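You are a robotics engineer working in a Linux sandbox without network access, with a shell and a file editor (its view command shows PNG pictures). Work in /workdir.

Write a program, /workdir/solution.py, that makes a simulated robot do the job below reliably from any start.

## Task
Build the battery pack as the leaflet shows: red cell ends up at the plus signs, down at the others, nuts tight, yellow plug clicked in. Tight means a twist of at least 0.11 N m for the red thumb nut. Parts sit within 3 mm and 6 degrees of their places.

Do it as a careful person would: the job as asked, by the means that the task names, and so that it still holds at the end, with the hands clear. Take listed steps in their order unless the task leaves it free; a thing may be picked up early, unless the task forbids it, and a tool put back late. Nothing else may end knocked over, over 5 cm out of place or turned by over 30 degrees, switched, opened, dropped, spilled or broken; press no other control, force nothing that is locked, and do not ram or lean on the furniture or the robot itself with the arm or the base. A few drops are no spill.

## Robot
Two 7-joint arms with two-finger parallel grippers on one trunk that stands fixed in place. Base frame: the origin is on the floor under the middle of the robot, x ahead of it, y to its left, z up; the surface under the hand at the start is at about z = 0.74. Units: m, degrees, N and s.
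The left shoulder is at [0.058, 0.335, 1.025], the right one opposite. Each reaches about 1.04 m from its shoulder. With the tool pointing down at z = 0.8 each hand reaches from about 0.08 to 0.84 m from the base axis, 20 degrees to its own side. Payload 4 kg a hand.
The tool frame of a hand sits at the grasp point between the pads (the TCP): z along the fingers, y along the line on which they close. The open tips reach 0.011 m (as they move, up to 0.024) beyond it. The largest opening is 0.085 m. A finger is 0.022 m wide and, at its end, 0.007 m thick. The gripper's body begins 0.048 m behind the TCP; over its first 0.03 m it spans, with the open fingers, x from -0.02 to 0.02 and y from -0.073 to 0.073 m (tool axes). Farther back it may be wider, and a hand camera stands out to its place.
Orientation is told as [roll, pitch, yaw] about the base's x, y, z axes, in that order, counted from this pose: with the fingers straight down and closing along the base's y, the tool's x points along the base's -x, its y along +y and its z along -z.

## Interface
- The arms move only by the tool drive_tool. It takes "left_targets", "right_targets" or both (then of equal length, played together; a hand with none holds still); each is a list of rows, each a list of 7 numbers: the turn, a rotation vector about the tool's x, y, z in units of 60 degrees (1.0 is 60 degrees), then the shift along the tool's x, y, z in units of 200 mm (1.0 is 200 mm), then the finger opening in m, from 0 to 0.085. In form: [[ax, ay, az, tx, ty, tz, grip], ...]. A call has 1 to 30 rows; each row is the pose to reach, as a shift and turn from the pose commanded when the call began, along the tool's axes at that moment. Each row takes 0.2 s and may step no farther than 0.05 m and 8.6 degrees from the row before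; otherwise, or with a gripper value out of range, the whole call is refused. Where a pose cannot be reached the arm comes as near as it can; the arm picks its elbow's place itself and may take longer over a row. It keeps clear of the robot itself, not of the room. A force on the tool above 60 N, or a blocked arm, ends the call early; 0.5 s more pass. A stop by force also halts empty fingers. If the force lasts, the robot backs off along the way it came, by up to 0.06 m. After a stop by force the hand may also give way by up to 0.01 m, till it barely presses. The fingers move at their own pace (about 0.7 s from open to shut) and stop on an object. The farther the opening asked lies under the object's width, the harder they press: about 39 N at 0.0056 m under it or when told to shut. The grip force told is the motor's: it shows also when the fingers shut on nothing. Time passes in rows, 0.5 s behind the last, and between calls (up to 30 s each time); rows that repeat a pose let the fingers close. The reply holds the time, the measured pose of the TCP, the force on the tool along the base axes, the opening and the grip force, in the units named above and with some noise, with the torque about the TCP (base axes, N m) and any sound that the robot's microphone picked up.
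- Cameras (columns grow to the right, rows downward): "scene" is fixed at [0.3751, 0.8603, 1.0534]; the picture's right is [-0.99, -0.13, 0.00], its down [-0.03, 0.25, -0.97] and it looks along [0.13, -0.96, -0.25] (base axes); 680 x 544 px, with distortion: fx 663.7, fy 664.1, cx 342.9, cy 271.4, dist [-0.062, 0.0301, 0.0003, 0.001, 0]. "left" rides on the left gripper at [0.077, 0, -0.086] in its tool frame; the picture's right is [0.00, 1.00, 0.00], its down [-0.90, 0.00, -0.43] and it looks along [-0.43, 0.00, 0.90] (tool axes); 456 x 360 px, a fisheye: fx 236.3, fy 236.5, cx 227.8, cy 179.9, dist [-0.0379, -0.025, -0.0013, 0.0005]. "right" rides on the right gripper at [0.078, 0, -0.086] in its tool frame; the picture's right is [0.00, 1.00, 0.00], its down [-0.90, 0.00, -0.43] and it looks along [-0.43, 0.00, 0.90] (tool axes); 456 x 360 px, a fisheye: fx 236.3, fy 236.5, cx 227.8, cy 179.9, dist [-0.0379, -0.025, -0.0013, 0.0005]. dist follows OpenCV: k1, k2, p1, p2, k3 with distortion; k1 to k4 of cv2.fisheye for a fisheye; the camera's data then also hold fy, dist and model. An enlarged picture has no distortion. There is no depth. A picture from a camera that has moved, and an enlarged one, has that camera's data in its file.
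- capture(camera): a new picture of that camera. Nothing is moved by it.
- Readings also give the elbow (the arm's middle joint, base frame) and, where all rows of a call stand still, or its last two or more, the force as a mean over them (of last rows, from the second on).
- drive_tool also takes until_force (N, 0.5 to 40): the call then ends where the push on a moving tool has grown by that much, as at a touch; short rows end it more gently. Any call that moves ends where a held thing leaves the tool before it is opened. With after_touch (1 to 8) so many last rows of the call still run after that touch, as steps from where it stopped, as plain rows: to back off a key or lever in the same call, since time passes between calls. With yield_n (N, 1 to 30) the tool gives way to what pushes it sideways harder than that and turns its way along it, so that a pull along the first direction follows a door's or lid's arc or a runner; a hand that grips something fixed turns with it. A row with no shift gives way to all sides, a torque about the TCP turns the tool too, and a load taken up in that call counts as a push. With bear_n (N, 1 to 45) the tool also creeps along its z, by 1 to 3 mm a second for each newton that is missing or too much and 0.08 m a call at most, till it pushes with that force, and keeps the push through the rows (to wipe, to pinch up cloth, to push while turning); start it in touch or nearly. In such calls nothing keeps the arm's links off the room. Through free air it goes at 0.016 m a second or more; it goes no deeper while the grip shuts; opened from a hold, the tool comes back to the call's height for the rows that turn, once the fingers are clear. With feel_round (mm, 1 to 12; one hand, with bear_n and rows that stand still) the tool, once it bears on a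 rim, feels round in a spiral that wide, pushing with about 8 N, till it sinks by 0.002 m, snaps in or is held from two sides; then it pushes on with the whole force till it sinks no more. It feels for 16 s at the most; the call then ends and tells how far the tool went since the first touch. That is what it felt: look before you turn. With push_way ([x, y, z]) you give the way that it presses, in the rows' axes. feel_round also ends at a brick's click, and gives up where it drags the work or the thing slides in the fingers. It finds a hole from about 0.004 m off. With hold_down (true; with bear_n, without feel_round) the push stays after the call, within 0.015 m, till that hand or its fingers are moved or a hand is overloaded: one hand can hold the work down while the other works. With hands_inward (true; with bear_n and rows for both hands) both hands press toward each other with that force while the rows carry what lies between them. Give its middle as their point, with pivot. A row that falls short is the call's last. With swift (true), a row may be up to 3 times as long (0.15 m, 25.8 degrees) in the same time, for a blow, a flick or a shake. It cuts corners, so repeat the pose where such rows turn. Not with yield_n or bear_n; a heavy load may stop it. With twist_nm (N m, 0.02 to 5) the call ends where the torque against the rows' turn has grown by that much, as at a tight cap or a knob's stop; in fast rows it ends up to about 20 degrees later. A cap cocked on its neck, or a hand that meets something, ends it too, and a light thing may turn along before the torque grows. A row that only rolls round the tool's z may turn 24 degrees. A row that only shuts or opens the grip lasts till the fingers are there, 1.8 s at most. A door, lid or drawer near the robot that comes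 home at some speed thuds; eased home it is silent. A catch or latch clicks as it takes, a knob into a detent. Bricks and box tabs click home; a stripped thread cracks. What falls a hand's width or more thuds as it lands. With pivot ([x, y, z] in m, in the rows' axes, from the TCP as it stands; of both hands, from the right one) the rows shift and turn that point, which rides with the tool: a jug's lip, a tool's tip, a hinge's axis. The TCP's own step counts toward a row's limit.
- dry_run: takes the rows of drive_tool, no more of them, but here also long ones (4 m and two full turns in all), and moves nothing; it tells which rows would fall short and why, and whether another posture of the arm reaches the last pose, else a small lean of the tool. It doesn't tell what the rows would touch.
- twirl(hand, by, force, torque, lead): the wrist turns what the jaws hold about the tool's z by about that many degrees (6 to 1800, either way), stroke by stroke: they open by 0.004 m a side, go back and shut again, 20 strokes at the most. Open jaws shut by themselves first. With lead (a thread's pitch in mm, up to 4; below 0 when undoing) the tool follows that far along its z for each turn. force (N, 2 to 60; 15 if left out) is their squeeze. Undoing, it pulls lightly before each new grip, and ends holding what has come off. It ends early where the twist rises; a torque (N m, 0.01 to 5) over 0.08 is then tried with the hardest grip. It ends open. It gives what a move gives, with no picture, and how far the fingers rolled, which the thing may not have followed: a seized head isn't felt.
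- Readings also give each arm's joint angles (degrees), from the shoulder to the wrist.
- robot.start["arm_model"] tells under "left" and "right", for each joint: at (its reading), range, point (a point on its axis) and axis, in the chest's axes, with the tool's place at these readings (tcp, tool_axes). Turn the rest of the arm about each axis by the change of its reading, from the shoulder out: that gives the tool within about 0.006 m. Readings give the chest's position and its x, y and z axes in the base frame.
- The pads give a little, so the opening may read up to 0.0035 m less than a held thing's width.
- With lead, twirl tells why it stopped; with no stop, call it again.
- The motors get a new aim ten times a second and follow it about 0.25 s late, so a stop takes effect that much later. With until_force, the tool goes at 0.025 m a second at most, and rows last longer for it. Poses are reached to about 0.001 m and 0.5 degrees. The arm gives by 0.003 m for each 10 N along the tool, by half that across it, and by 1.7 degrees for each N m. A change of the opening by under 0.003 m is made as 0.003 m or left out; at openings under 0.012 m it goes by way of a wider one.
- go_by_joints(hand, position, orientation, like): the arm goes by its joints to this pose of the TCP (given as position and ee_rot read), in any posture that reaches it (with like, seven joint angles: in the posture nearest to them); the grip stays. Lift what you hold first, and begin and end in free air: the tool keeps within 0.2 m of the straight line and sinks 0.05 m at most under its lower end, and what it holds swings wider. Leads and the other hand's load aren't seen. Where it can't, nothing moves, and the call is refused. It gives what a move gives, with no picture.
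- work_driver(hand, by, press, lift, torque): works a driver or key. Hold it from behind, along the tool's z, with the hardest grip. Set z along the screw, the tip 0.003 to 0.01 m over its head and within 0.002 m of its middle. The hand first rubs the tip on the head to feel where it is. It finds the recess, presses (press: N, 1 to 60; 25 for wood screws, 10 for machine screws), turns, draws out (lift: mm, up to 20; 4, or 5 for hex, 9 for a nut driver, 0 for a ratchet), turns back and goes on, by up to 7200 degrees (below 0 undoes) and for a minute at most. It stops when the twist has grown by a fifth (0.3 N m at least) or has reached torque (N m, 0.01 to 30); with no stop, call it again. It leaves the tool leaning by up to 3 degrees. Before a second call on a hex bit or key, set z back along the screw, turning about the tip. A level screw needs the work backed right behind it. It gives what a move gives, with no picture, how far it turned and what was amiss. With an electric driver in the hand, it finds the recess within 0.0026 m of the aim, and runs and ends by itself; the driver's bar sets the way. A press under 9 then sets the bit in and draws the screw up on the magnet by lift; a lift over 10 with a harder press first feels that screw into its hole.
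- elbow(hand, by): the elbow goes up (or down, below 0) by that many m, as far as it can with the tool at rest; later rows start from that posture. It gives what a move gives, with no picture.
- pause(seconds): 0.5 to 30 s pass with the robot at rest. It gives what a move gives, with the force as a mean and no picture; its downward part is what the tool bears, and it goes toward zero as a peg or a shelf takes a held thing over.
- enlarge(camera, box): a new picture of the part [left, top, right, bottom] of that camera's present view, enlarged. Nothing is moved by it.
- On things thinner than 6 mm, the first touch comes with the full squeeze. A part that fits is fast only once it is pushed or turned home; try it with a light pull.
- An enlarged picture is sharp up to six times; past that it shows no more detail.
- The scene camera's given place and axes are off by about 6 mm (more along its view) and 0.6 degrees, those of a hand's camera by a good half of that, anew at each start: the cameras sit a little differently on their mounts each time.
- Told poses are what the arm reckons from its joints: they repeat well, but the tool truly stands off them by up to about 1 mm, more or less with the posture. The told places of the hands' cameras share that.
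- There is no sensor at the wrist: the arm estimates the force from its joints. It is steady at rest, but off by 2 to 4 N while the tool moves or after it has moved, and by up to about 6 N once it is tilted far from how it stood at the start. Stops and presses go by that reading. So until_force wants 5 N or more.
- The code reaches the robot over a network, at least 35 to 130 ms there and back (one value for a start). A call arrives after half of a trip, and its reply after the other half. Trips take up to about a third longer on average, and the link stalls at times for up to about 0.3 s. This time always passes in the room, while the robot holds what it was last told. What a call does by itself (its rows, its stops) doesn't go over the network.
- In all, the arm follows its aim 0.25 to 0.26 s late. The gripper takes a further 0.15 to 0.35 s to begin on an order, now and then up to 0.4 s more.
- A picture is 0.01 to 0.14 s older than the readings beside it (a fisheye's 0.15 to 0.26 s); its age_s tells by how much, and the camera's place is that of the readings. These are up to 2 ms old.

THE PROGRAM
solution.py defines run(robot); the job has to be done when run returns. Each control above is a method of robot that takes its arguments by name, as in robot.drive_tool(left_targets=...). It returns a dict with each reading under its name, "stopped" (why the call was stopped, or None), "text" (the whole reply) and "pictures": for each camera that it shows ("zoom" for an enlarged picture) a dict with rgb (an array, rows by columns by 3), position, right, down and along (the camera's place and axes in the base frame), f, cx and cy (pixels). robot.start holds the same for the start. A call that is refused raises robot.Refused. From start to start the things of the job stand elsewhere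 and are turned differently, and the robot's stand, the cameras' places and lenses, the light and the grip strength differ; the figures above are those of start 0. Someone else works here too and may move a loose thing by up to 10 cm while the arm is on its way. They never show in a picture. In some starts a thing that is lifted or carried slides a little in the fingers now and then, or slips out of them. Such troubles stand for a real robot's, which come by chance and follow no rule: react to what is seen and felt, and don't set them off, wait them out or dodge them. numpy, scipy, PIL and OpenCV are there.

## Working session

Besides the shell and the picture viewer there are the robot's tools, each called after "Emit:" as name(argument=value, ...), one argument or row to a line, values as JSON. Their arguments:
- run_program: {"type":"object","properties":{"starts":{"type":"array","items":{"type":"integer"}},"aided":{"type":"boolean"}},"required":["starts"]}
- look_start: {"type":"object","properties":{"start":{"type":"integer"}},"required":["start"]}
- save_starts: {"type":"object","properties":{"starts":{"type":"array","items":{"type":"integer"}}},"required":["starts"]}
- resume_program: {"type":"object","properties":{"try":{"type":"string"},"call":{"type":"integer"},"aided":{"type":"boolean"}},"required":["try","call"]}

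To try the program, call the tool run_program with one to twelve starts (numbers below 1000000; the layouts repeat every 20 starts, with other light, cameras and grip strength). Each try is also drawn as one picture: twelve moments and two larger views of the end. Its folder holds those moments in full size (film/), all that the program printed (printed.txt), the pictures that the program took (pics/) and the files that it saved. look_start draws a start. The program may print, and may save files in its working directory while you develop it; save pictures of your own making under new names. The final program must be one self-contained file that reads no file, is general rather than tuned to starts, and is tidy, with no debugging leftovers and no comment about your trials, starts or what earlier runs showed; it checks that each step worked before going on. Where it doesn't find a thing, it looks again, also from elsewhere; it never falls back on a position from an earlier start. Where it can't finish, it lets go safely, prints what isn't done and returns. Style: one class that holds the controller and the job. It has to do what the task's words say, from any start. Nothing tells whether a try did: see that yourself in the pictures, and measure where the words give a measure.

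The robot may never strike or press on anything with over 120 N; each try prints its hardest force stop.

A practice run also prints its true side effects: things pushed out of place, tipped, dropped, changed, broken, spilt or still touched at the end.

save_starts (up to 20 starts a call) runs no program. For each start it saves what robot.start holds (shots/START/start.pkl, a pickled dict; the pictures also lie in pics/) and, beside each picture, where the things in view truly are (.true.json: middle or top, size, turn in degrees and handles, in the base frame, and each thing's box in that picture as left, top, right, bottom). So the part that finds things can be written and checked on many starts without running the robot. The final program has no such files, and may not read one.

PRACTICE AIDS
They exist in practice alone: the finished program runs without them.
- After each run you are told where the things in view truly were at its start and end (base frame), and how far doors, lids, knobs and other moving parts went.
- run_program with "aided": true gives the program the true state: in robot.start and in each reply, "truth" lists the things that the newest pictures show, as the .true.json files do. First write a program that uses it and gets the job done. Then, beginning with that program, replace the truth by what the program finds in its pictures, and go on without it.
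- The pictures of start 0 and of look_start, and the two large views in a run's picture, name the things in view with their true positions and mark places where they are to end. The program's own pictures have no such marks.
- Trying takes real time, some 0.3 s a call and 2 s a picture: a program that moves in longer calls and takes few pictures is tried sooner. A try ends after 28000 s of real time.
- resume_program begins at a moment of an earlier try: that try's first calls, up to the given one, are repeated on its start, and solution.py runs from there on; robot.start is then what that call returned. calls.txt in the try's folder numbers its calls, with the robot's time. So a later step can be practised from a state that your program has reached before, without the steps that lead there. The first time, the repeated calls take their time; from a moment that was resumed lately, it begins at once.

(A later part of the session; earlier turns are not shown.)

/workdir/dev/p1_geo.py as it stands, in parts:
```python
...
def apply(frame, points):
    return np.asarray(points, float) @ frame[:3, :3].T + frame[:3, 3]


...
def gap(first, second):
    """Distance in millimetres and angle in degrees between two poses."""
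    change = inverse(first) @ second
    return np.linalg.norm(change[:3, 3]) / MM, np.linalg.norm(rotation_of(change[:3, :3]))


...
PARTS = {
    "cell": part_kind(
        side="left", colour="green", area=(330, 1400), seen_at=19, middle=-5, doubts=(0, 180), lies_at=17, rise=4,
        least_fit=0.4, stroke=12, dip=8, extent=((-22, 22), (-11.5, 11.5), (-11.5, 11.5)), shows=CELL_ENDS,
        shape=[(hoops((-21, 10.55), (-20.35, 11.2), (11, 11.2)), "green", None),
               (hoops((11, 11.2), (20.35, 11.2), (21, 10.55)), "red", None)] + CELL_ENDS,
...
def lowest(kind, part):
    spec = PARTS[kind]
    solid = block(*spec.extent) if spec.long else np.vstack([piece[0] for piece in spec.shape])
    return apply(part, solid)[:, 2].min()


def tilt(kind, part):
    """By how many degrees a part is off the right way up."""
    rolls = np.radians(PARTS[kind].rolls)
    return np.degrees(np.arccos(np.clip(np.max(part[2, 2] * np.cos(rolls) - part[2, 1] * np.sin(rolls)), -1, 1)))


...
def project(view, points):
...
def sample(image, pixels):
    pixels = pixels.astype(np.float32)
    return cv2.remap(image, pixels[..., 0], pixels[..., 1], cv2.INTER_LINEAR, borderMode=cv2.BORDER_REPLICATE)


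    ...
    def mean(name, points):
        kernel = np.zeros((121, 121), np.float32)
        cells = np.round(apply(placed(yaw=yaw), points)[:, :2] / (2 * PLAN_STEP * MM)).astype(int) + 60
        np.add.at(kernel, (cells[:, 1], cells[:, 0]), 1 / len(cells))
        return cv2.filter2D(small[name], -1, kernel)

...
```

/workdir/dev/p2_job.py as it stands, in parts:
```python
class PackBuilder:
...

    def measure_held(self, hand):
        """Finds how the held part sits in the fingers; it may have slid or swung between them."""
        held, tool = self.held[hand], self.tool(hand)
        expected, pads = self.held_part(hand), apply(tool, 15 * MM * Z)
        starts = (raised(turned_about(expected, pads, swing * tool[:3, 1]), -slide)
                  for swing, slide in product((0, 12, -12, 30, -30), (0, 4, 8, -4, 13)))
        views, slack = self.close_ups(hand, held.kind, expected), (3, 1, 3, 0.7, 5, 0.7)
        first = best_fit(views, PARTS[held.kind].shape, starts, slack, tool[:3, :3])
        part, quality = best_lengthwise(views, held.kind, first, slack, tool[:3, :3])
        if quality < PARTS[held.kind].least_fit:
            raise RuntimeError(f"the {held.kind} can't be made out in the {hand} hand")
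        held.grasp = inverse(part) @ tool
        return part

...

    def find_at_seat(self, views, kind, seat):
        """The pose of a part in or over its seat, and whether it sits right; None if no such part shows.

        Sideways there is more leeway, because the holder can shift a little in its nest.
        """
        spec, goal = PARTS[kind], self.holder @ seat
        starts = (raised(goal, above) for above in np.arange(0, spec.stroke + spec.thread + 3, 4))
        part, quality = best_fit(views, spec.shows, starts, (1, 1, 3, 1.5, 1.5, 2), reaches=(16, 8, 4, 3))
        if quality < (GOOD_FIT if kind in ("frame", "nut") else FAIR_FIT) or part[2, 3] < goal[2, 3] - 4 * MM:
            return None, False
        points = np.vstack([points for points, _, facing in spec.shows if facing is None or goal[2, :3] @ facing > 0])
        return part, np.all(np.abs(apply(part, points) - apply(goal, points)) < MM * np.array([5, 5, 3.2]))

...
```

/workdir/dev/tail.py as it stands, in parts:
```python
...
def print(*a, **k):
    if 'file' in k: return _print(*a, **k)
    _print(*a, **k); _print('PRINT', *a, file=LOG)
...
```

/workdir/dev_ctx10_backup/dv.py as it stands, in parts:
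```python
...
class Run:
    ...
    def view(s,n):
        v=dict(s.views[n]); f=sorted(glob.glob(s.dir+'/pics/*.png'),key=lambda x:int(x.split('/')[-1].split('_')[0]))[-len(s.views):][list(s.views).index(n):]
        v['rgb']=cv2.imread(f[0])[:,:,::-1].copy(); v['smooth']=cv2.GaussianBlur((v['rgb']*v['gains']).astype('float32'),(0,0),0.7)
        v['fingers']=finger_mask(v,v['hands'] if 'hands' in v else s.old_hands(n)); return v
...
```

```bash
cd /workdir && export OMP_NUM_THREADS=1 && grep -n "def shows_face" -A22 dev/p1_geo.py; grep -n "def at_rest" -A22 dev/p1_geo.py; grep -n "def lowest" -A6 dev/p1_geo.py; grep -n "def tilt" -A12 dev/p1_geo.py; grep -n '"link"' -A8 dev/p1_geo.py | head -60; awk '/^48[0-9] |^49[0-9] |\[48[0-9]|\[49[0-9]/' runs/031_start1501/log.txt | cut -c1-200; cat dev/t_v.py
```

```text
634:def shows_face(views, kind, part):
635-    """Whether a part that seems upright by its outline has the plain top that it should have."""
636-    face = PARTS[kind].face
637-    if face is None:
638-        return True
639-    reds = [sample(view["smooth"], project(view, apply(part, face))[None])[0, :, 0] for view in views]
640-    return np.mean([np.percentile(red, 4) / np.median(red) for red in reds]) > 0.84
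641-
642-
643-def blobs(mask):
644-    """The patches of a plan-view mask, each as its points in millimetres and its own mask."""
645-    count, labels, stats, _ = cv2.connectedComponentsWithStats(mask.astype(np.uint8))
646-    for label in range(1, count):
647-        if stats[label, cv2.CC_STAT_AREA] * PLAN_STEP ** 2 > 60:
648-            own = labels == label
649-            yield PLAN[own][:, :2] / MM, own
650-
651-
652-def grown(mask, millimetres):
653-    size = 2 * round(millimetres / PLAN_STEP) + 1
654-    return cv2.dilate(mask.astype(np.uint8), cv2.getStructuringElement(cv2.MORPH_ELLIPSE, (size, size))) > 0
655-
656-
353:def at_rest(kind, part, floor):
354-    """The pose into which a part would settle from a pose, on a level floor at a height."""
355-    def leaned(lean):
356-        return turned_about(part, apply(part, PARTS[kind].centre), np.r_[lean, 0])
357-
358-    lean = minimize(lambda lean: -lowest(kind, leaned(lean)) / MM, (0, 0), method="Nelder-Mead",
359-                    options={"initial_simplex": [(0, 0), (3, 0), (0, 3)], "xatol": 0.1, "fatol": 0.01}).x
360-    return raised(leaned(lean), (floor - lowest(kind, leaned(lean))) / MM)
361-
362-
363-def tool_axes(twist, lean=0):
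364-    """Tool axes from a lean about the closing line, which lifts the camera, and then a turn about the upright."""
365-    return turn(twist * Z) @ turn(lean * Y) @ DOWN
366-
367-
368-def grasps(grips, stance=np.eye(4)):
369-    """Tool poses in a part's frame, with widths and costs, for grips that are meant for it in a stance."""
370-    for grip in grips:
371-        for slide, yaw, lean in product(grip.slides, grip.yaws, grip.leans):
372-            axes, cos, sin = tool_axes(yaw, lean), np.cos(np.radians(lean)), abs(np.sin(np.radians(lean)))
373-            back = fingertip(grip.width) + (grip.floor - grip.height + 11 * sin) / cos
374-            grasp = pose(MM * (slide * X + grip.height * Z - back * axes[:, 2]), axes)
375-            yield stance @ grasp, grip.width, 0.6 * abs(lean) + 0.1 * abs(slide)
331:def lowest(kind, part):
332-    spec = PARTS[kind]
333-    solid = block(*spec.extent) if spec.long else np.vstack([piece[0] for piece in spec.shape])
334-    return apply(part, solid)[:, 2].min()
335-
336-
337-def tilt(kind, part):
337:def tilt(kind, part):
338-    """By how many degrees a part is off the right way up."""
339-    rolls = np.radians(PARTS[kind].rolls)
340-    return np.degrees(np.arccos(np.clip(np.max(part[2, 2] * np.cos(rolls) - part[2, 1] * np.sin(rolls)), -1, 1)))
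341-
342-
343-def levelled(kind, part):
344-    """A part's pose with its best side up, and without the slight tilts that fingers straighten out."""
345-    part = max((part @ turned_about(np.eye(4), PARTS[kind].centre, roll * X) for roll in PARTS[kind].rolls),
346-               key=lambda part: part[2, 2])
347-    if tilt(kind, part) > SLIGHT_TILT:
348-        return part
349-    pitch = np.degrees(np.arcsin(-part[2, 0]))
212:    "link": part_kind(
213-        side="right", colour="orange", area=(400, 1600), seen_at=8, stroke=6, dip=1.2,
214-        extent=((-23.5, 23.5), (-10.5, 10.5), (0, 15)), shows=LINK_TOP,
215-        shape=LINK_TOP + [(np.vstack([ring(x, 0, 8.5), ring(x, 1.7, 10.5), ring(x, 7, 10.5)]), "copper", None)
216-                          for x in (-13, 13)],
217-        stances=(118 * X, 90 * X), face=block((-12, 12), (-3.5, 3.5), (15, 15), 0.7),
218-        pinches=[((0, 0, 5), X, 47), ((0, 0, 5), Y, 21)]),
219-    "cover": part_kind(
220-        **BAR, colour="blue", area=(3500, 13000), stroke=STUD_TOP - COVER_SEAT, dip=8.4,
--
256:    "link": [grip_from_above(11.5, 11, 7.5, (0, -5, 5)), grip_from_above(28, 11, 7.5, yaws=(90, 270))],
257-    "cover": BAR_GRIPS,
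258-    "nut": [grip_from_above(16, 8, 3.5, yaws=range(0, 360, 30), leans=(0,)),
259-            grip_from_above(16, 8, 2, yaws=range(0, 360, 30), leans=(8, 16, 24)),
260-            grip_from_above(16, 10, 7, yaws=range(0, 360, 30), leans=(0,))],
261-    "plug": [grip_from_above(16, 0, -4, (-14.5,), (0,), (0, 8, 16)), grip_from_above(20, 0, -4, (10,)),
262-             grip_from_above(20, 3, 0.5, (10, 16, 22), leans=(0,)), grip_from_above(20, 3, 0, (10,), leans=(8, 16))],
263-}
264-# How the right hand takes the parts that the left hand passes to it, as if they stood upright.
   spot link 440 ['[535.13 -166.33 739.86 | 0.0 -0.0 -43.5]', '[577.39 -385.26 739.82 | 0.0 -0.0 85.0]', '[496.22 -411.06 739.79 | 0.0 -0.0 79.6]']
   spot link 467 ['[577.34 -384.99 739.82 | 0.0 -0.0 85.0]', '[496.37 -411.07 739.80 | 0.0 -0.0 80.3]']
   spot link 469 ['[578.22 -386.67 739.82 | 0.0 -0.0 84.5]', '[497.39 -412.16 739.80 | 0.0 -0.0 76.9]']
480 t816 travel<line_up r 15 [ 368.2 -286.6  809.1] [0.1, 0.0, -95.6] F [-0.9, 0.5, -0.3] T [-0.02, -0.13, 0.02] o18.1 J(47 34 54 132 -48 38 128) 
481 t818 travel<line_up r 6 [ 368.1 -286.6  809.2] [0.1, 0.0, -95.6] F [-1.0, 0.4, -0.1] T [-0.02, -0.15, 0.01] o0.0 J(47 34 54 132 -48 38 128) 
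483 t821 travel<search<fetch r 11 [ 423.7 -102.5 1023.8] [-0.1, 0.1, -90.0] F [-0.7, 1.2, 0.9] T [-0.13, -0.1, -0.04] o0.0 J(78 30 72 91 -28 81 87) 
485 t824 travel<search<fetch r 9 [ 437.  -333.5 1023.3] [-0.1, 0.1, -90.0] F [-0.1, 1.8, 0.8] T [-0.22, 0.06, -0.04] o0.0 J(54 21 74 100 -21 75 115) 
   spot link 486 ['[391.29 -354.31 739.78 | 0.0 -0.0 63.3]', '[495.76 -411.58 739.79 | 0.0 -0.0 79.9]']
487 t826 travel<look<examine<search<fetch r 8 [ 383.  -331.   863.4] [-0.3, 0.2, -69.7] F [-0.1, 2.3, 1.8] T [-0.31, 0.03, 0.04] o84.7 J(42 26 57 126 -32 45 146) 
490 t828 travel<look<examine<search<fetch r 7 [ 408.1 -396.7  864.2] [-0.1, 0.1, -69.7] F [0.6, 0.9, 1.5] T [-0.1, 0.09, -0.08] o84.7 J(29 29 55 120 -33 47 156) 
   fit fit_fallen link [489] x5 q 0.83 [395.50 -356.69 743.32 | -30.1 -9.6 61.4] d [-0.20 -2.88 3.54 | -29.1 7.6 -1.8]
   fit fit_fallen link [489, 492] x1 q 0.87 [394.36 -354.55 746.44 | -17.9 -11.1 62.6] d [0.95 0.17 3.83 | 9.2 -7.1 -0.9]
   fit fit_fallen link [489, 492] x1 q 0.86 [393.86 -354.19 746.45 | -11.1 -7.3 62.9] d [0.61 -0.98 4.11 | -11.3 -0.8 0.2]
   fit fit_fallen link [489, 492] x1 q 0.80 [393.60 -353.95 746.71 | -7.6 -5.4 63.0] d [0.37 -2.04 4.99 | -35.4 6.0 0.9]
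   fit fit_fallen link [489] x2 q 0.81 [392.99 -352.59 759.17 | 96.2 -149.0 -13.7] d [2.45 9.96 0.92 | -4.6 103.5 -146.2]
   fit fit_fallen link [489, 492] x1 q 0.97 [392.92 -353.58 755.82 | -94.3 152.6 -0.9] d [1.11 -0.84 3.20 | 9.4 2.7 2.3]
   fit fit_fallen link [489, 492] x1 q 0.97 [393.05 -353.65 755.78 | 94.4 -152.8 -0.8] d [1.25 2.33 3.83 | 53.9 0.2 0.8]
   fit fit_fallen link [489, 492] x1 q 0.82 [395.48 -355.13 747.37 | 24.3 -40.5 -111.4] d [1.43 -3.56 2.30 | -39.8 -0.5 -2.6]
   fit fit_fallen link [489] x2 q 0.91 [395.70 -355.06 747.88 | 26.3 -45.3 -110.6] d [1.36 0.60 9.87 | -0.3 163.3 69.3]
   fit fit_fallen link [489, 492] x1 q 0.77 [395.15 -354.76 747.89 | 23.3 -36.4 -112.4] d [-0.01 -0.45 0.44 | -7.7 1.7 -0.2]
   fit fit_fallen link [489, 492] x1 q 0.82 [395.56 -355.22 747.24 | 24.5 -41.7 -111.2] d [0.25 -5.58 1.85 | -44.6 0.5 1.0]
   fit fit_fallen link [489, 492] x1 q 0.97 [393.05 -353.65 755.78 | 94.4 -152.8 -0.7] d [0.02 0.71 4.24 | 53.0 1.3 -0.7]
   fit fit_fallen link [492] x1 q 0.89 [393.01 -353.62 746.89 | -2.3 -1.6 63.3] d [1.52 0.68 7.11 | -2.7 -0.1 -1.5]
   fit fit_fallen link [489, 492] x1 q 0.86 [393.86 -354.19 746.46 | -11.0 -7.3 62.9] d [-0.12 -0.99 -0.48 | -9.9 -0.2 -0.1]
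   fit fit_fallen link [489, 492] x1 q 0.86 [393.85 -354.19 746.45 | -11.0 -7.3 62.9] d [-0.10 -1.36 -0.43 | -12.5 -0.4 -0.1]
   fit fit_fallen link [489, 492] x1 q 0.85 [393.82 -354.15 746.48 | -10.5 -7.0 62.9] d [-0.06 -1.69 -0.33 | -14.7 -0.6 -0.1]
   fit fit_fallen link [492] x2 q 0.87 [394.10 -354.85 758.07 | 91.8 -142.2 -35.3] d [0.88 9.92 3.16 | -9.4 120.4 -129.8]
   fit fit_fallen link [489, 492] x1 q 0.97 [392.95 -353.60 755.81 | -94.4 152.8 -0.6] d [-0.36 0.50 2.76 | 24.3 6.2 2.2]
   fit fit_fallen link [489, 492] x1 q 0.98 [393.06 -353.65 755.77 | 94.4 -152.7 -1.0] d [0.06 3.07 3.83 | 58.4 1.3 -1.0]
   fit fit_fallen link [489, 492] x1 q 0.82 [395.49 -355.14 747.36 | 24.3 -40.6 -111.3] d [0.01 -3.55 2.79 | -45.7 1.9 -5.2]
   fit fit_fallen link [492] x2 q 0.87 [394.95 -354.58 749.09 | 26.1 -34.3 -113.4] d [1.48 1.81 8.98 | 6.3 -160.1 -81.6]
   fit fit_fallen link [489, 492] x1 q 0.79 [395.13 -354.74 747.91 | 23.2 -36.1 -112.4] d [0.14 -0.50 -1.09 | 0.1 -2.4 1.8]
   fit fit_fallen link [489, 492] x1 q 0.82 [395.48 -355.13 747.38 | 24.4 -40.4 -111.4] d [0.11 -7.02 1.38 | -42.6 -2.2 -0.1]
   fit fit_fallen link [489, 492] x1 q 0.97 [393.04 -353.64 755.78 | 94.4 -152.9 -0.6] d [-0.30 -0.92 5.32 | 50.8 -2.9 -0.6]
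   fit fit_fallen link [489, 492] x1 q 0.81 [393.02 -353.53 747.20 | 1.7 -1.6 -116.6] d [-0.11 0.02 6.43 | 2.6 0.6 -0.0]
493 t833 travel<pick<fetch r 13 [ 393.3 -353.9  828.9] [0.0, -0.2, -116.6] F [-0.2, 1.4, 0.5] T [-0.21, -0.01, -0.04] o21.7 J(40 37 64 126 -48 46 119) 
   fit pick link [494] x1 q 0.85 [392.85 -353.70 746.56 | -0.8 -0.9 -116.6] d [0.23 -0.08 -0.64 | 0.3 -0.9 -0.0]
495 t835 close_on<pick<fetch r 7 [ 393.2 -353.4  798. ] [0.0, -0.2, -116.6] F [-1.3, 1.2, 1.2] T [-0.17, -0.12, -0.01] o21.7 J(37 40 59 128 -54 43 124) 
496 t836 settle<close_on<pick<fetch r 2 [ 393.2 -353.2  798. ] [0.0, -0.2, -116.6] F [-1.4, 1.2, 1.0] T [-0.17, -0.13, -0.01] o21.7 J(37 40 59 128 -54 42 124) 
497 t838 close_on<pick<fetch r 5 [ 392.4 -353.6  777.7] [0.0, -0.2, -116.6] F [-0.9, 0.3, 0.9] T [0.0, -0.23, -0.09] o21.7 J(34 42 54 129 -59 40 127) 
498 t839 set_fingers<take_hold<close_on<pic r 1 [ 393.2 -353.2  778.9] [0.0, -0.1, -116.6] F [-0.8, 1.7, 2.3] T [-0.1, -0.24, -0.1] o0.0 J(34 42 55 129 -58 40 127) 
499 t840 set_fingers<take_hold<close_on<pic r 1 [ 393.1 -353.4  777.9] [0.0, -0.2, -116.6] F [-0.1, 1.7, 1.5] T [-0.22, -0.14, -0.05] o22.0 J(34 42 54 129 -59 40 127) 
   spot link 506 ['[392.06 -354.66 739.78 | 0.0 -0.0 65.0]', '[496.21 -411.06 739.80 | 0.0 -0.0 81.9]']
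   spot link 522 ['[390.68 -353.06 739.78 | 0.0 -0.0 62.5]', '[495.91 -412.08 739.79 | 0.0 -0.0 79.3]']
   spot link 543 ['[390.50 -353.86 739.78 | 0.0 -0.0 62.3]', '[496.63 -411.28 739.80 | 0.0 -0.0 80.5]']
   spot link 561 ['[389.43 -353.12 739.78 | 0.0 -0.0 60.9]', '[496.31 -411.28 739.79 | 0.0 -0.0 79.7]']
   spot link 563 ['[390.52 -354.17 739.78 | 0.0 -0.0 62.4]', '[497.86 -392.00 739.80 | 0.0 -0.0 -13.1]']
   spot link 579 ['[389.61 -352.41 739.78 | 0.0 -0.0 62.0]', '[496.20 -411.45 739.79 | 0.0 -0.0 79.0]']
   spot link 599 ['[391.13 -353.83 739.78 | 0.0 -0.0 65.7]', '[496.31 -411.04 739.80 | 0.0 -0.0 82.2]']
   spot link 615 ['[390.75 -353.25 739.78 | 0.0 -0.0 64.1]', '[495.91 -411.89 739.79 | 0.0 -0.0 79.3]']
   spot link 635 ['[389.86 -353.61 739.78 | 0.0 -0.0 63.2]', '[496.66 -411.25 739.80 | 0.0 -0.0 81.4]']
774 t1403 travel<look<examine<search<fetch l 8 [491.4 406.7 862.7] [0.1, -0.1, 110.0] F [1.9, -0.5, 1.1] T [0.14, 0.03, -0.15] o84.7 J(-16 31 -8 103 6 47 75) 
import sys; sys.path.insert(0,'dev')
from dv import *
ims=[]
for a in sys.argv[2:]:
    run,n=a.rsplit(':',1); n=int(n); r=Run(run); F=[f for f in r.fits if n in f[2]]; v=r.view(n)
    if F: f=max(F,key=lambda f:f[-1][1]); ims.append(overlay(v,f[3],f[-1][0],'%s %s q%.2f'%(a,f[0],f[-1][1])))
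    else: ims.append(show(v['rgb']*v['gains'])); cv2.putText(ims[-1],a,(4,16),0,0.5,(0,255,255),1)
mont(ims,min(4,len(ims)),'dev/m.png',float(sys.argv[1]))
```

```bash
cd /workdir && export OMP_NUM_THREADS=1 && cat > dev/t_flip.py <<'EOF'
import sys; sys.path.insert(0,'dev')
from dv import *
def face(views,kind,part):
    reds = [sample(view["smooth"], project(view, apply(part, PARTS[kind].face))[None])[0, :, 0] for view in views]
    return np.mean([np.percentile(red, 4) / np.median(red) for red in reds])
for d in sorted(glob.glob('runs/0[123]*_start*')):
    try: r=Run(d[5:].replace('_start',':'))
    except Exception: continue
    last=None
    for i,f in enumerate(r.fits):
        if f[0]=='fit_fallen' and f[1] in('link','cover') and tuple(f[5])==(6,6,6,1,1,1):
            c=[g for g in r.fits[:i] if g[2]==f[2] and g[0]=='fit_fallen']; b=max(c,key=lambda g:g[-1][1])
            up,inv=sorted((b[-1],f[-1]),key=lambda x:tilt(f[1],x[0]))
            if last is not None and gap(last,up[0])[0]<5: continue
            last=up[0]
            try: views=[r.view(n) for n in f[2]]
            except Exception: continue
            print(d[5:],f[1],f[2],'up q%.2f low%.1f tilt%.0f | inv q%.2f low%.1f tilt%.0f | face %.2f'%(up[1],lowest(f[1],up[0])*1000-740,tilt(f[1],up[0]),inv[1],lowest(f[1],inv[0])*1000-740,tilt(f[1],inv[0]),face(views,f[1],up[0])))
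EOF
python3 dev/t_flip.py; python3 dev/t_v.py 0.8 031:1501:489 031:1501:492 031:1501:494
```

```text
019_start600 link [557, 560] up q0.96 low0.8 tilt1 | inv q0.75 low-6.5 tilt177 | face 0.95
019_start601 link [512, 515] up q0.95 low-0.7 tilt14 | inv q0.62 low-4.7 tilt168 | face 0.99
019_start601 link [520, 523] up q0.97 low-1.0 tilt4 | inv q0.79 low-7.1 tilt175 | face 0.98
019_start601 link [552, 555] up q0.96 low-0.1 tilt15 | inv q0.68 low-5.2 tilt166 | face 0.99
019_start601 link [560, 563] up q0.96 low-0.2 tilt3 | inv q0.81 low-6.8 tilt176 | face 0.99
019_start601 link [578, 581] up q0.96 low-0.2 tilt15 | inv q0.63 low-4.0 tilt168 | face 0.99
019_start601 link [609, 612] up q0.96 low-2.4 tilt2 | inv q0.83 low-8.6 tilt176 | face 0.99
019_start603 link [536, 539] up q0.99 low-2.4 tilt5 | inv q0.79 low-8.6 tilt173 | face 0.99
019_start603 link [567, 570] up q0.96 low-1.9 tilt1 | inv q0.73 low-8.8 tilt177 | face 0.99
019_start603 link [585, 588] up q0.96 low-1.8 tilt1 | inv q0.77 low-8.2 tilt177 | face 0.99
019_start604 link [529, 532] up q0.98 low-1.2 tilt1 | inv q0.73 low-7.7 tilt178 | face 0.98
019_start604 link [558, 561] up q0.99 low-1.2 tilt1 | inv q0.71 low-8.2 tilt176 | face 0.98
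019_start604 link [578, 581] up q0.88 low0.1 tilt23 | inv q0.58 low-4.2 tilt158 | face 0.97
019_start604 link [601, 604] up q0.98 low-1.4 tilt2 | inv q0.82 low-7.6 tilt176 | face 0.98
019_start604 link [639, 642] up q0.93 low-1.3 tilt1 | inv q0.69 low-7.9 tilt178 | face 0.99
019_start604 link [669, 672] up q0.95 low57.2 tilt2 | inv q0.74 low51.0 tilt176 | face 0.67
019_start606 link [504, 507] up q0.98 low-0.1 tilt2 | inv q0.86 low-6.1 tilt179 | face 0.99
019_start606 link [533, 536] up q0.96 low-1.3 tilt2 | inv q0.65 low-8.5 tilt176 | face 0.99
019_start606 link [566, 569] up q0.99 low0.4 tilt3 | inv q0.82 low-6.1 tilt177 | face 0.99
019_start607 link [414, 417] up q0.98 low-0.6 tilt4 | inv q0.83 low-6.6 tilt174 | face 0.98
019_start607 link [443, 446] up q0.95 low0.5 tilt1 | inv q0.76 low-6.1 tilt179 | face 0.97
019_start607 link [480, 483] up q0.99 low0.2 tilt1 | inv q0.77 low-6.7 tilt178 | face 0.99
019_start608 link [441, 444] up q0.95 low0.4 tilt0 | inv q0.73 low-7.0 tilt177 | face 0.98
019_start608 link [470, 473] up q0.98 low-1.0 tilt1 | inv q0.75 low-7.9 tilt177 | face 0.99
019_start608 link [501, 504] up q0.98 low-2.3 tilt2 | inv q0.72 low-8.5 tilt177 | face 0.99
019_start608 link [523, 526] up q0.96 low-1.3 tilt1 | inv q0.72 low-8.4 tilt176 | face 0.99
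019_start609 link [474, 477] up q0.98 low-0.8 tilt1 | inv q0.75 low-7.8 tilt177 | face 0.99
019_start609 link [505, 508] up q0.98 low-1.5 tilt2 | inv q0.72 low-7.8 tilt178 | face 0.99
019_start609 link [523, 526] up q0.97 low-0.8 tilt1 | inv q0.71 low-7.8 tilt177 | face 0.99
019_start612 link [519, 522] up q0.97 low-1.0 tilt1 | inv q0.75 low-8.2 tilt177 | face 0.95
019_start612 link [548, 551] up q0.98 low-1.5 tilt1 | inv q0.72 low-8.1 tilt176 | face 0.99
019_start612 link [565, 568] up q0.97 low-1.5 tilt0 | inv q0.74 low-8.6 tilt177 | face 0.99
019_start612 link [615, 618] up q0.98 low-1.2 tilt1 | inv q0.86 low-7.4 tilt178 | face 0.99
019_start612 link [633, 636] up q0.96 low-1.7 tilt5 | inv q0.77 low-7.7 tilt175 | face 0.99
019_start614 link [388, 391] up q0.97 low0.1 tilt2 | inv q0.77 low-6.5 tilt176 | face 0.97
019_start614 link [417, 420] up q0.95 low0.3 tilt1 | inv q0.79 low-6.6 tilt178 | face 0.98
019_start614 link [448, 451] up q0.95 low0.8 tilt2 | inv q0.79 low-5.8 tilt179 | face 0.98
019_start614 link [466, 469] up q0.96 low-0.4 tilt2 | inv q0.78 low-6.9 tilt176 | face 0.98
019_start615 link [445, 448] up q0.96 low-0.4 tilt1 | inv q0.76 low-6.5 tilt177 | face 0.99
019_start615 link [474, 477] up q0.97 low-1.5 tilt1 | inv q0.73 low-8.2 tilt177 | face 0.99
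019_start615 link [492, 495] up q0.97 low-0.3 tilt0 | inv q0.72 low-7.3 tilt178 | face 0.99
019_start615 link [523, 526] up q0.97 low-0.5 tilt1 | inv q0.75 low-7.5 tilt176 | face 0.99
019_start616 link [649, 652] up q0.96 low-1.7 tilt4 | inv q0.74 low-8.1 tilt174 | face 0.98
019_start616 link [678, 681] up q0.97 low-2.0 tilt2 | inv q0.75 low-8.5 tilt177 | face 0.97
019_start616 link [721, 724] up q0.98 low-2.1 tilt2 | inv q0.87 low-8.6 tilt177 | face 0.98
019_start616 link [762, 765] up q0.97 low-1.3 tilt1 | inv q0.73 low-7.3 tilt179 | face 0.97
019_start616 link [794, 797] up q0.97 low-1.3 tilt1 | inv q0.82 low-7.6 tilt179 | face 0.97
019_start616 link [823, 826] up q0.97 low-0.6 tilt0 | inv q0.73 low-7.6 tilt177 | face 0.96
019_start616 link [890, 893] up q0.99 low-1.7 tilt2 | inv q0.75 low-8.3 tilt177 | face 0.97
021_start803 link [418, 421] up q0.97 low-0.6 tilt2 | inv q0.71 low-7.1 tilt177 | face 0.98
021_start803 link [450, 453] up q0.98 low-0.4 tilt1 | inv q0.74 low-7.2 tilt177 | face 0.99
021_start815 link [360, 363] up q0.98 low-1.2 tilt1 | inv q0.72 low-7.9 tilt177 | face 0.99
021_start815 link [392, 395] up q0.99 low-0.1 tilt1 | inv q0.76 low-7.0 tilt178 | face 0.99
026_start1114 link [369, 372] up q0.98 low-0.6 tilt1 | inv q0.74 low-7.7 tilt178 | face 0.99
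026_start1114 link [399, 402] up q0.98 low-0.8 tilt0 | inv q0.74 low-7.7 tilt178 | face 1.00
026_start1114 link [429, 432] up q0.97 low-0.8 tilt1 | inv q0.77 low-7.8 tilt179 | face 0.99
027_start1205 link [430, 433] up q0.96 low-1.2 tilt2 | inv q0.75 low-8.0 tilt177 | face 0.99
027_start1205 link [460, 463] up q0.97 low-1.0 tilt1 | inv q0.85 low-7.1 tilt178 | face 0.98
029_start1301 link [452, 455] up q0.98 low-0.4 tilt1 | inv q0.80 low-6.6 tilt177 | face 0.99
029_start1301 link [485, 488] up q0.98 low-1.1 tilt1 | inv q0.87 low-7.1 tilt178 | face 0.99
029_start1304 link [559, 562] up q0.97 low-0.3 tilt1 | inv q0.78 low-7.0 tilt177 | face 0.98
029_start1304 link [589, 592] up q0.97 low-0.7 tilt1 | inv q0.74 low-7.7 tilt176 | face 0.99
029_start1306 link [520, 523] up q0.97 low0.0 tilt2 | inv q0.78 low-6.7 tilt177 | face 0.99
029_start1306 link [555, 558] up q0.98 low0.5 tilt2 | inv q0.86 low-5.6 tilt178 | face 0.98
029_start1306 link [575, 578] up q0.96 low14.3 tilt4 | inv q0.72 low8.0 tilt175 | face 0.98
029_start1308 link [470, 473] up q0.98 low-0.2 tilt1 | inv q0.75 low-7.0 tilt178 | face 0.99
029_start1308 link [501, 504] up q0.98 low-0.1 tilt0 | inv q0.73 low-6.9 tilt178 | face 0.97
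029_start1308 link [539, 542] up q0.97 low0.2 tilt0 | inv q0.79 low-6.5 tilt178 | face 0.99
029_start1308 link [559, 562] up q0.97 low-1.8 tilt6 | inv q0.74 low-7.5 tilt173 | face 0.99
029_start1310 link [471, 474] up q0.91 low-1.1 tilt3 | inv q0.80 low-7.7 tilt176 | face 0.98
029_start1310 link [505, 508] up q0.97 low-1.3 tilt1 | inv q0.73 low-8.6 tilt177 | face 0.98
029_start1310 link [548, 551] up q0.97 low-1.4 tilt2 | inv q0.77 low-7.6 tilt177 | face 0.97
029_start1310 link [568, 571] up q0.96 low-1.3 tilt1 | inv q0.78 low-8.2 tilt177 | face 0.98
029_start1312 link [359, 362] up q0.94 low-0.1 tilt1 | inv q0.75 low-7.6 tilt178 | face 0.94
029_start1312 link [391, 394] up q0.98 low-0.3 tilt0 | inv q0.79 low-7.2 tilt177 | face 0.98
029_start1312 link [409, 412] up q0.97 low-1.9 tilt2 | inv q0.75 low-8.4 tilt177 | face 0.98
029_start1312 link [441, 444] up q0.98 low-1.1 tilt2 | inv q0.79 low-7.9 tilt177 | face 0.98
029_start1312 link [459, 462] up q0.97 low-1.2 tilt1 | inv q0.87 low-7.4 tilt177 | face 0.98
029_start1314 link [498, 501] up q0.97 low-0.7 tilt1 | inv q0.72 low-7.8 tilt176 | face 0.98
029_start1314 link [528, 531] up q0.99 low-0.6 tilt1 | inv q0.76 low-7.4 tilt178 | face 0.99
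029_start1314 link [558, 561] up q0.98 low-0.7 tilt1 | inv q0.72 low-7.0 tilt177 | face 0.99
029_start1317 link [505, 508] up q0.99 low-1.7 tilt1 | inv q0.74 low-8.4 tilt177 | face 0.99
029_start1317 link [535, 538] up q0.98 low-1.7 tilt2 | inv q0.81 low-8.0 tilt178 | face 0.99
029_start1317 link [553, 556] up q0.97 low-1.5 tilt1 | inv q0.80 low-7.9 tilt178 | face 0.99
029_start1317 link [583, 586] up q0.98 low-1.1 tilt1 | inv q0.86 low-7.3 tilt179 | face 0.99
029_start1317 link [602, 605] up q0.94 low-0.5 tilt1 | inv q0.75 low-7.1 tilt180 | face 0.99
031_start1500 link [494, 497] up q0.98 low-3.4 tilt2 | inv q0.76 low-10.0 tilt177 | face 0.97
031_start1500 link [524, 527] up q0.98 low-1.6 tilt1 | inv q0.74 low-8.4 tilt177 | face 0.98
031_start1500 link [542, 545] up q0.96 low-0.9 tilt1 | inv q0.75 low-7.8 tilt178 | face 0.97
031_start1500 link [552, 555] up q0.99 low-2.3 tilt1 | inv q0.75 low-8.7 tilt178 | face 0.98
031_start1500 link [584, 587] up q0.97 low-1.2 tilt1 | inv q0.74 low-8.1 tilt178 | face 0.98
031_start1500 link [604, 607] up q0.97 low-1.7 tilt1 | inv q0.74 low-8.7 tilt178 | face 0.98
031_start1501 link [489, 492] up q0.81 low6.8 tilt2 | inv q0.98 low0.8 tilt179 | face 0.90
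031_start1505 link [546, 549] up q0.98 low-2.3 tilt2 | inv q0.75 low-8.9 tilt177 | face 0.99
031_start1505 link [578, 581] up q0.97 low-1.9 tilt1 | inv q0.75 low-8.8 tilt177 | face 0.99
031_start1505 link [610, 613] up q1.00 low-1.8 tilt0 | inv q0.77 low-8.7 tilt178 | face 0.99
031_start1505 link [628, 631] up q0.97 low-2.6 tilt3 | inv q0.71 low-9.1 tilt176 | face 0.99
031_start1509 link [539, 542] up q0.98 low-0.5 tilt1 | inv q0.74 low-7.4 tilt178 | face 0.98
031_start1509 link [569, 572] up q0.97 low-0.7 tilt2 | inv q0.78 low-7.5 tilt177 | face 0.99
031_start1509 link [587, 590] up q0.98 low0.0 tilt2 | inv q0.81 low-6.7 tilt177 | face 0.99
031_start1509 link [619, 622] up q0.97 low-0.8 tilt1 | inv q0.71 low-7.9 tilt177 | face 0.99
031_start1511 link [446, 449] up q0.96 low-0.8 tilt1 | inv q0.76 low-7.0 tilt178 | face 0.99
031_start1511 link [476, 479] up q1.00 low0.1 tilt2 | inv q0.88 low-6.4 tilt177 | face 0.98
031_start1511 link [494, 497] up q0.99 low-1.1 tilt1 | inv q0.75 low-8.0 tilt178 | face 0.96
031_start1511 link [527, 530] up q0.98 low-0.8 tilt2 | inv q0.84 low-7.5 tilt177 | face 0.99
031_start1511 link [547, 550] up q0.99 low-0.3 tilt1 | inv q0.79 low-7.1 tilt178 | face 0.99
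031_start1513 link [474, 477] up q0.98 low-0.8 tilt1 | inv q0.79 low-7.9 tilt177 | face 0.99
031_start1513 link [508, 511] up q0.98 low-1.2 tilt1 | inv q0.87 low-7.3 tilt178 | face 0.99
031_start1513 link [526, 529] up q0.97 low-1.7 tilt3 | inv q0.84 low-8.1 tilt175 | face 0.99
031_start1513 link [559, 562] up q1.00 low-0.7 tilt3 | inv q0.82 low-7.2 tilt177 | face 0.98
031_start1518 link [485, 488] up q0.97 low-0.5 tilt1 | inv q0.72 low-7.3 tilt177 | face 0.99
031_start1518 link [517, 520] up q0.98 low-1.1 tilt1 | inv q0.74 low-7.1 tilt178 | face 0.99
031_start1518 link [535, 538] up q0.98 low-1.3 tilt2 | inv q0.73 low-8.1 tilt177 | face 0.98
031_start1518 link [567, 570] up q0.99 low0.3 tilt0 | inv q0.77 low-6.3 tilt178 | face 0.99
031_start1518 link [587, 590] up q0.98 low-0.3 tilt1 | inv q0.75 low-7.2 tilt177 | face 0.99
```

View /workdir/dev/m.png

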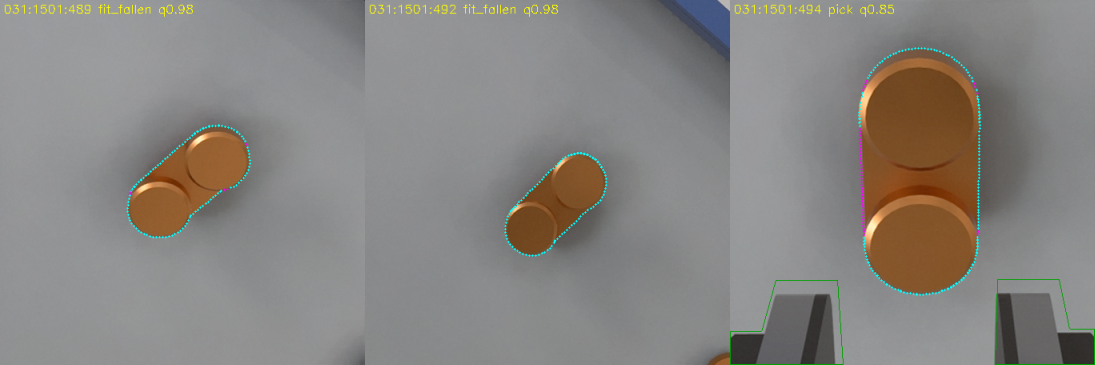

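```bash
cd /workdir && export OMP_NUM_THREADS=1; grep -n "face" dev/p1_geo.py dev/p2_job.py; cat > dev/t_flip2.py <<'EOF'
import sys; sys.path.insert(0,'dev')
from dv import *
def face(views,kind,part):
    reds = [sample(view["smooth"], project(view, apply(part, PARTS[kind].face))[None])[0, :, 0] for view in views]
    return np.mean([np.percentile(red, 4) / np.median(red) for red in reds])
for d in sorted(glob.glob('runs/0*_start*')):
    try: r=Run(d[5:].replace('_start',':'))
    except Exception: continue
    seen=set()
    for i,f in enumerate(r.fits):
        if f[1]=='link' and f[0] not in ('measure_held','find_at_seat') and tuple(f[2]) not in seen:
            seen.add(tuple(f[2])); b=max([g for g in r.fits if g[2]==f[2]],key=lambda g:g[-1][1])[-1]
            if b[1]<0.6: continue
            try: views=[r.view(n) for n in f[2]]
            except Exception: continue
            fa=face(views,'link',b[0]); t=tilt('link',b[0])
            if (t>135 and (len(views)>1 or f[0]!='fit_fallen')) or (t<25 and fa<0.93): print(d[5:],f[0],f[2],'q%.2f low%.1f tilt%.0f face %.2f'%(b[1],lowest('link',b[0])*1000-740,t,fa))
EOF
python3 dev/t_flip2.py | grep -v 031_start1501 | head -60
```

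```text
dev/p1_geo.py:160:# A shape is a list of convex pieces: (points, what its edge looks like, the way it faces if it is flat).
dev/p1_geo.py:180:    come to rest. face is a patch that looks plain only while it is the right way up. pinches give
dev/p1_geo.py:185:             "rolls": (0,), "face": None}
dev/p1_geo.py:217:        stances=(118 * X, 90 * X), face=block((-12, 12), (-3.5, 3.5), (15, 15), 0.7),
dev/p1_geo.py:231:        stances=(90 * X,), face=np.vstack([ring(0, 13, radius) for radius in (3.8, 4.4, 5, 5.6, 6.2)]),
dev/p1_geo.py:634:def shows_face(views, kind, part):
dev/p1_geo.py:636:    face = PARTS[kind].face
dev/p1_geo.py:637:    if face is None:
dev/p1_geo.py:639:    reds = [sample(view["smooth"], project(view, apply(part, face))[None])[0, :, 0] for view in views]
dev/p2_job.py:370:        if spec.face is not None and abs(tilt(kind, part) - 90) > 45:
dev/p2_job.py:374:            part = upright if shows_face(views, kind, upright) else inverted
dev/p2_job.py:427:            face = self.zoom("right", apply(self.holder, block((-85, 85), (-18, -18), (5, 25))))
dev/p2_job.py:428:            signs = [project(face, apply(self.holder, block((x - 7, x + 7), (-18, -18), (5, 25), 1))) for x in POCKETS]
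dev/p2_job.py:429:            reds = np.array([likeness(sample(face["smooth"], sign[None]), "red").mean() for sign in signs])
dev/p2_job.py:549:        if quality < convincing or tilt(kind, part) > SLIGHT_TILT or not shows_face(views, kind, part):
012_start203 examine [491] q0.88 low6.7 tilt4 face 0.81
012_start203 pick [493] q0.71 low7.7 tilt1 face 0.31
012_start203 examine [503] q0.88 low6.6 tilt3 face 0.81
012_start203 pick [505] q0.71 low7.6 tilt1 face 0.30
012_start204 examine [546] q0.82 low3.7 tilt2 face 0.93
012_start204 examine [559] q0.82 low2.4 tilt3 face 0.93
012_start204 pick [576] q1.00 low5.5 tilt1 face 0.91
012_start211 examine [556] q0.93 low4.3 tilt4 face 0.81
012_start211 pick [558] q0.95 low5.7 tilt2 face 0.40
012_start211 examine [570] q0.99 low4.6 tilt3 face 0.80
012_start211 pick [572] q0.96 low6.1 tilt2 face 0.40
012_start211 examine [584] q0.95 low4.2 tilt4 face 0.80
012_start211 pick [586] q0.90 low6.0 tilt1 face 0.41
012_start214 pick [454] q0.95 low0.6 tilt1 face 0.93
018_start512 pick [392] q1.00 low-1.4 tilt6 face 0.90
019_start604 fit_fallen [669, 672] q0.95 low57.2 tilt2 face 0.67
019_start604 fit_fallen [689] q0.88 low58.3 tilt1 face 0.55
019_start604 fit_fallen [689, 692] q0.90 low57.0 tilt2 face 0.76
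019_start604 fit_fallen [697, 700] q0.94 low56.5 tilt3 face 0.68
019_start604 fit_fallen [700] q0.74 low53.0 tilt24 face 0.79
019_start604 fit_fallen [715] q0.98 low56.5 tilt5 face 0.65
019_start604 fit_fallen [715, 718] q0.95 low57.0 tilt4 face 0.81
019_start607 pick [449] q0.98 low-1.2 tilt6 face 0.92
019_start612 pick [524] q0.99 low-2.1 tilt6 face 0.93
019_start616 pick [625] q0.98 low-0.1 tilt1 face 0.93
021_start812 pick [400] q1.00 low-1.4 tilt6 face 0.93
024_start1012 pick [388] q1.00 low-1.5 tilt6 face 0.88
026_start1107 pick [392] q1.00 low0.8 tilt1 face 0.92
026_start1112 pick [384] q1.00 low-2.2 tilt6 face 0.87
029_start1312 pick [364] q0.94 low0.6 tilt2 face 0.92
031_start1511 pick [499] q0.99 low0.5 tilt1 face 0.92
```

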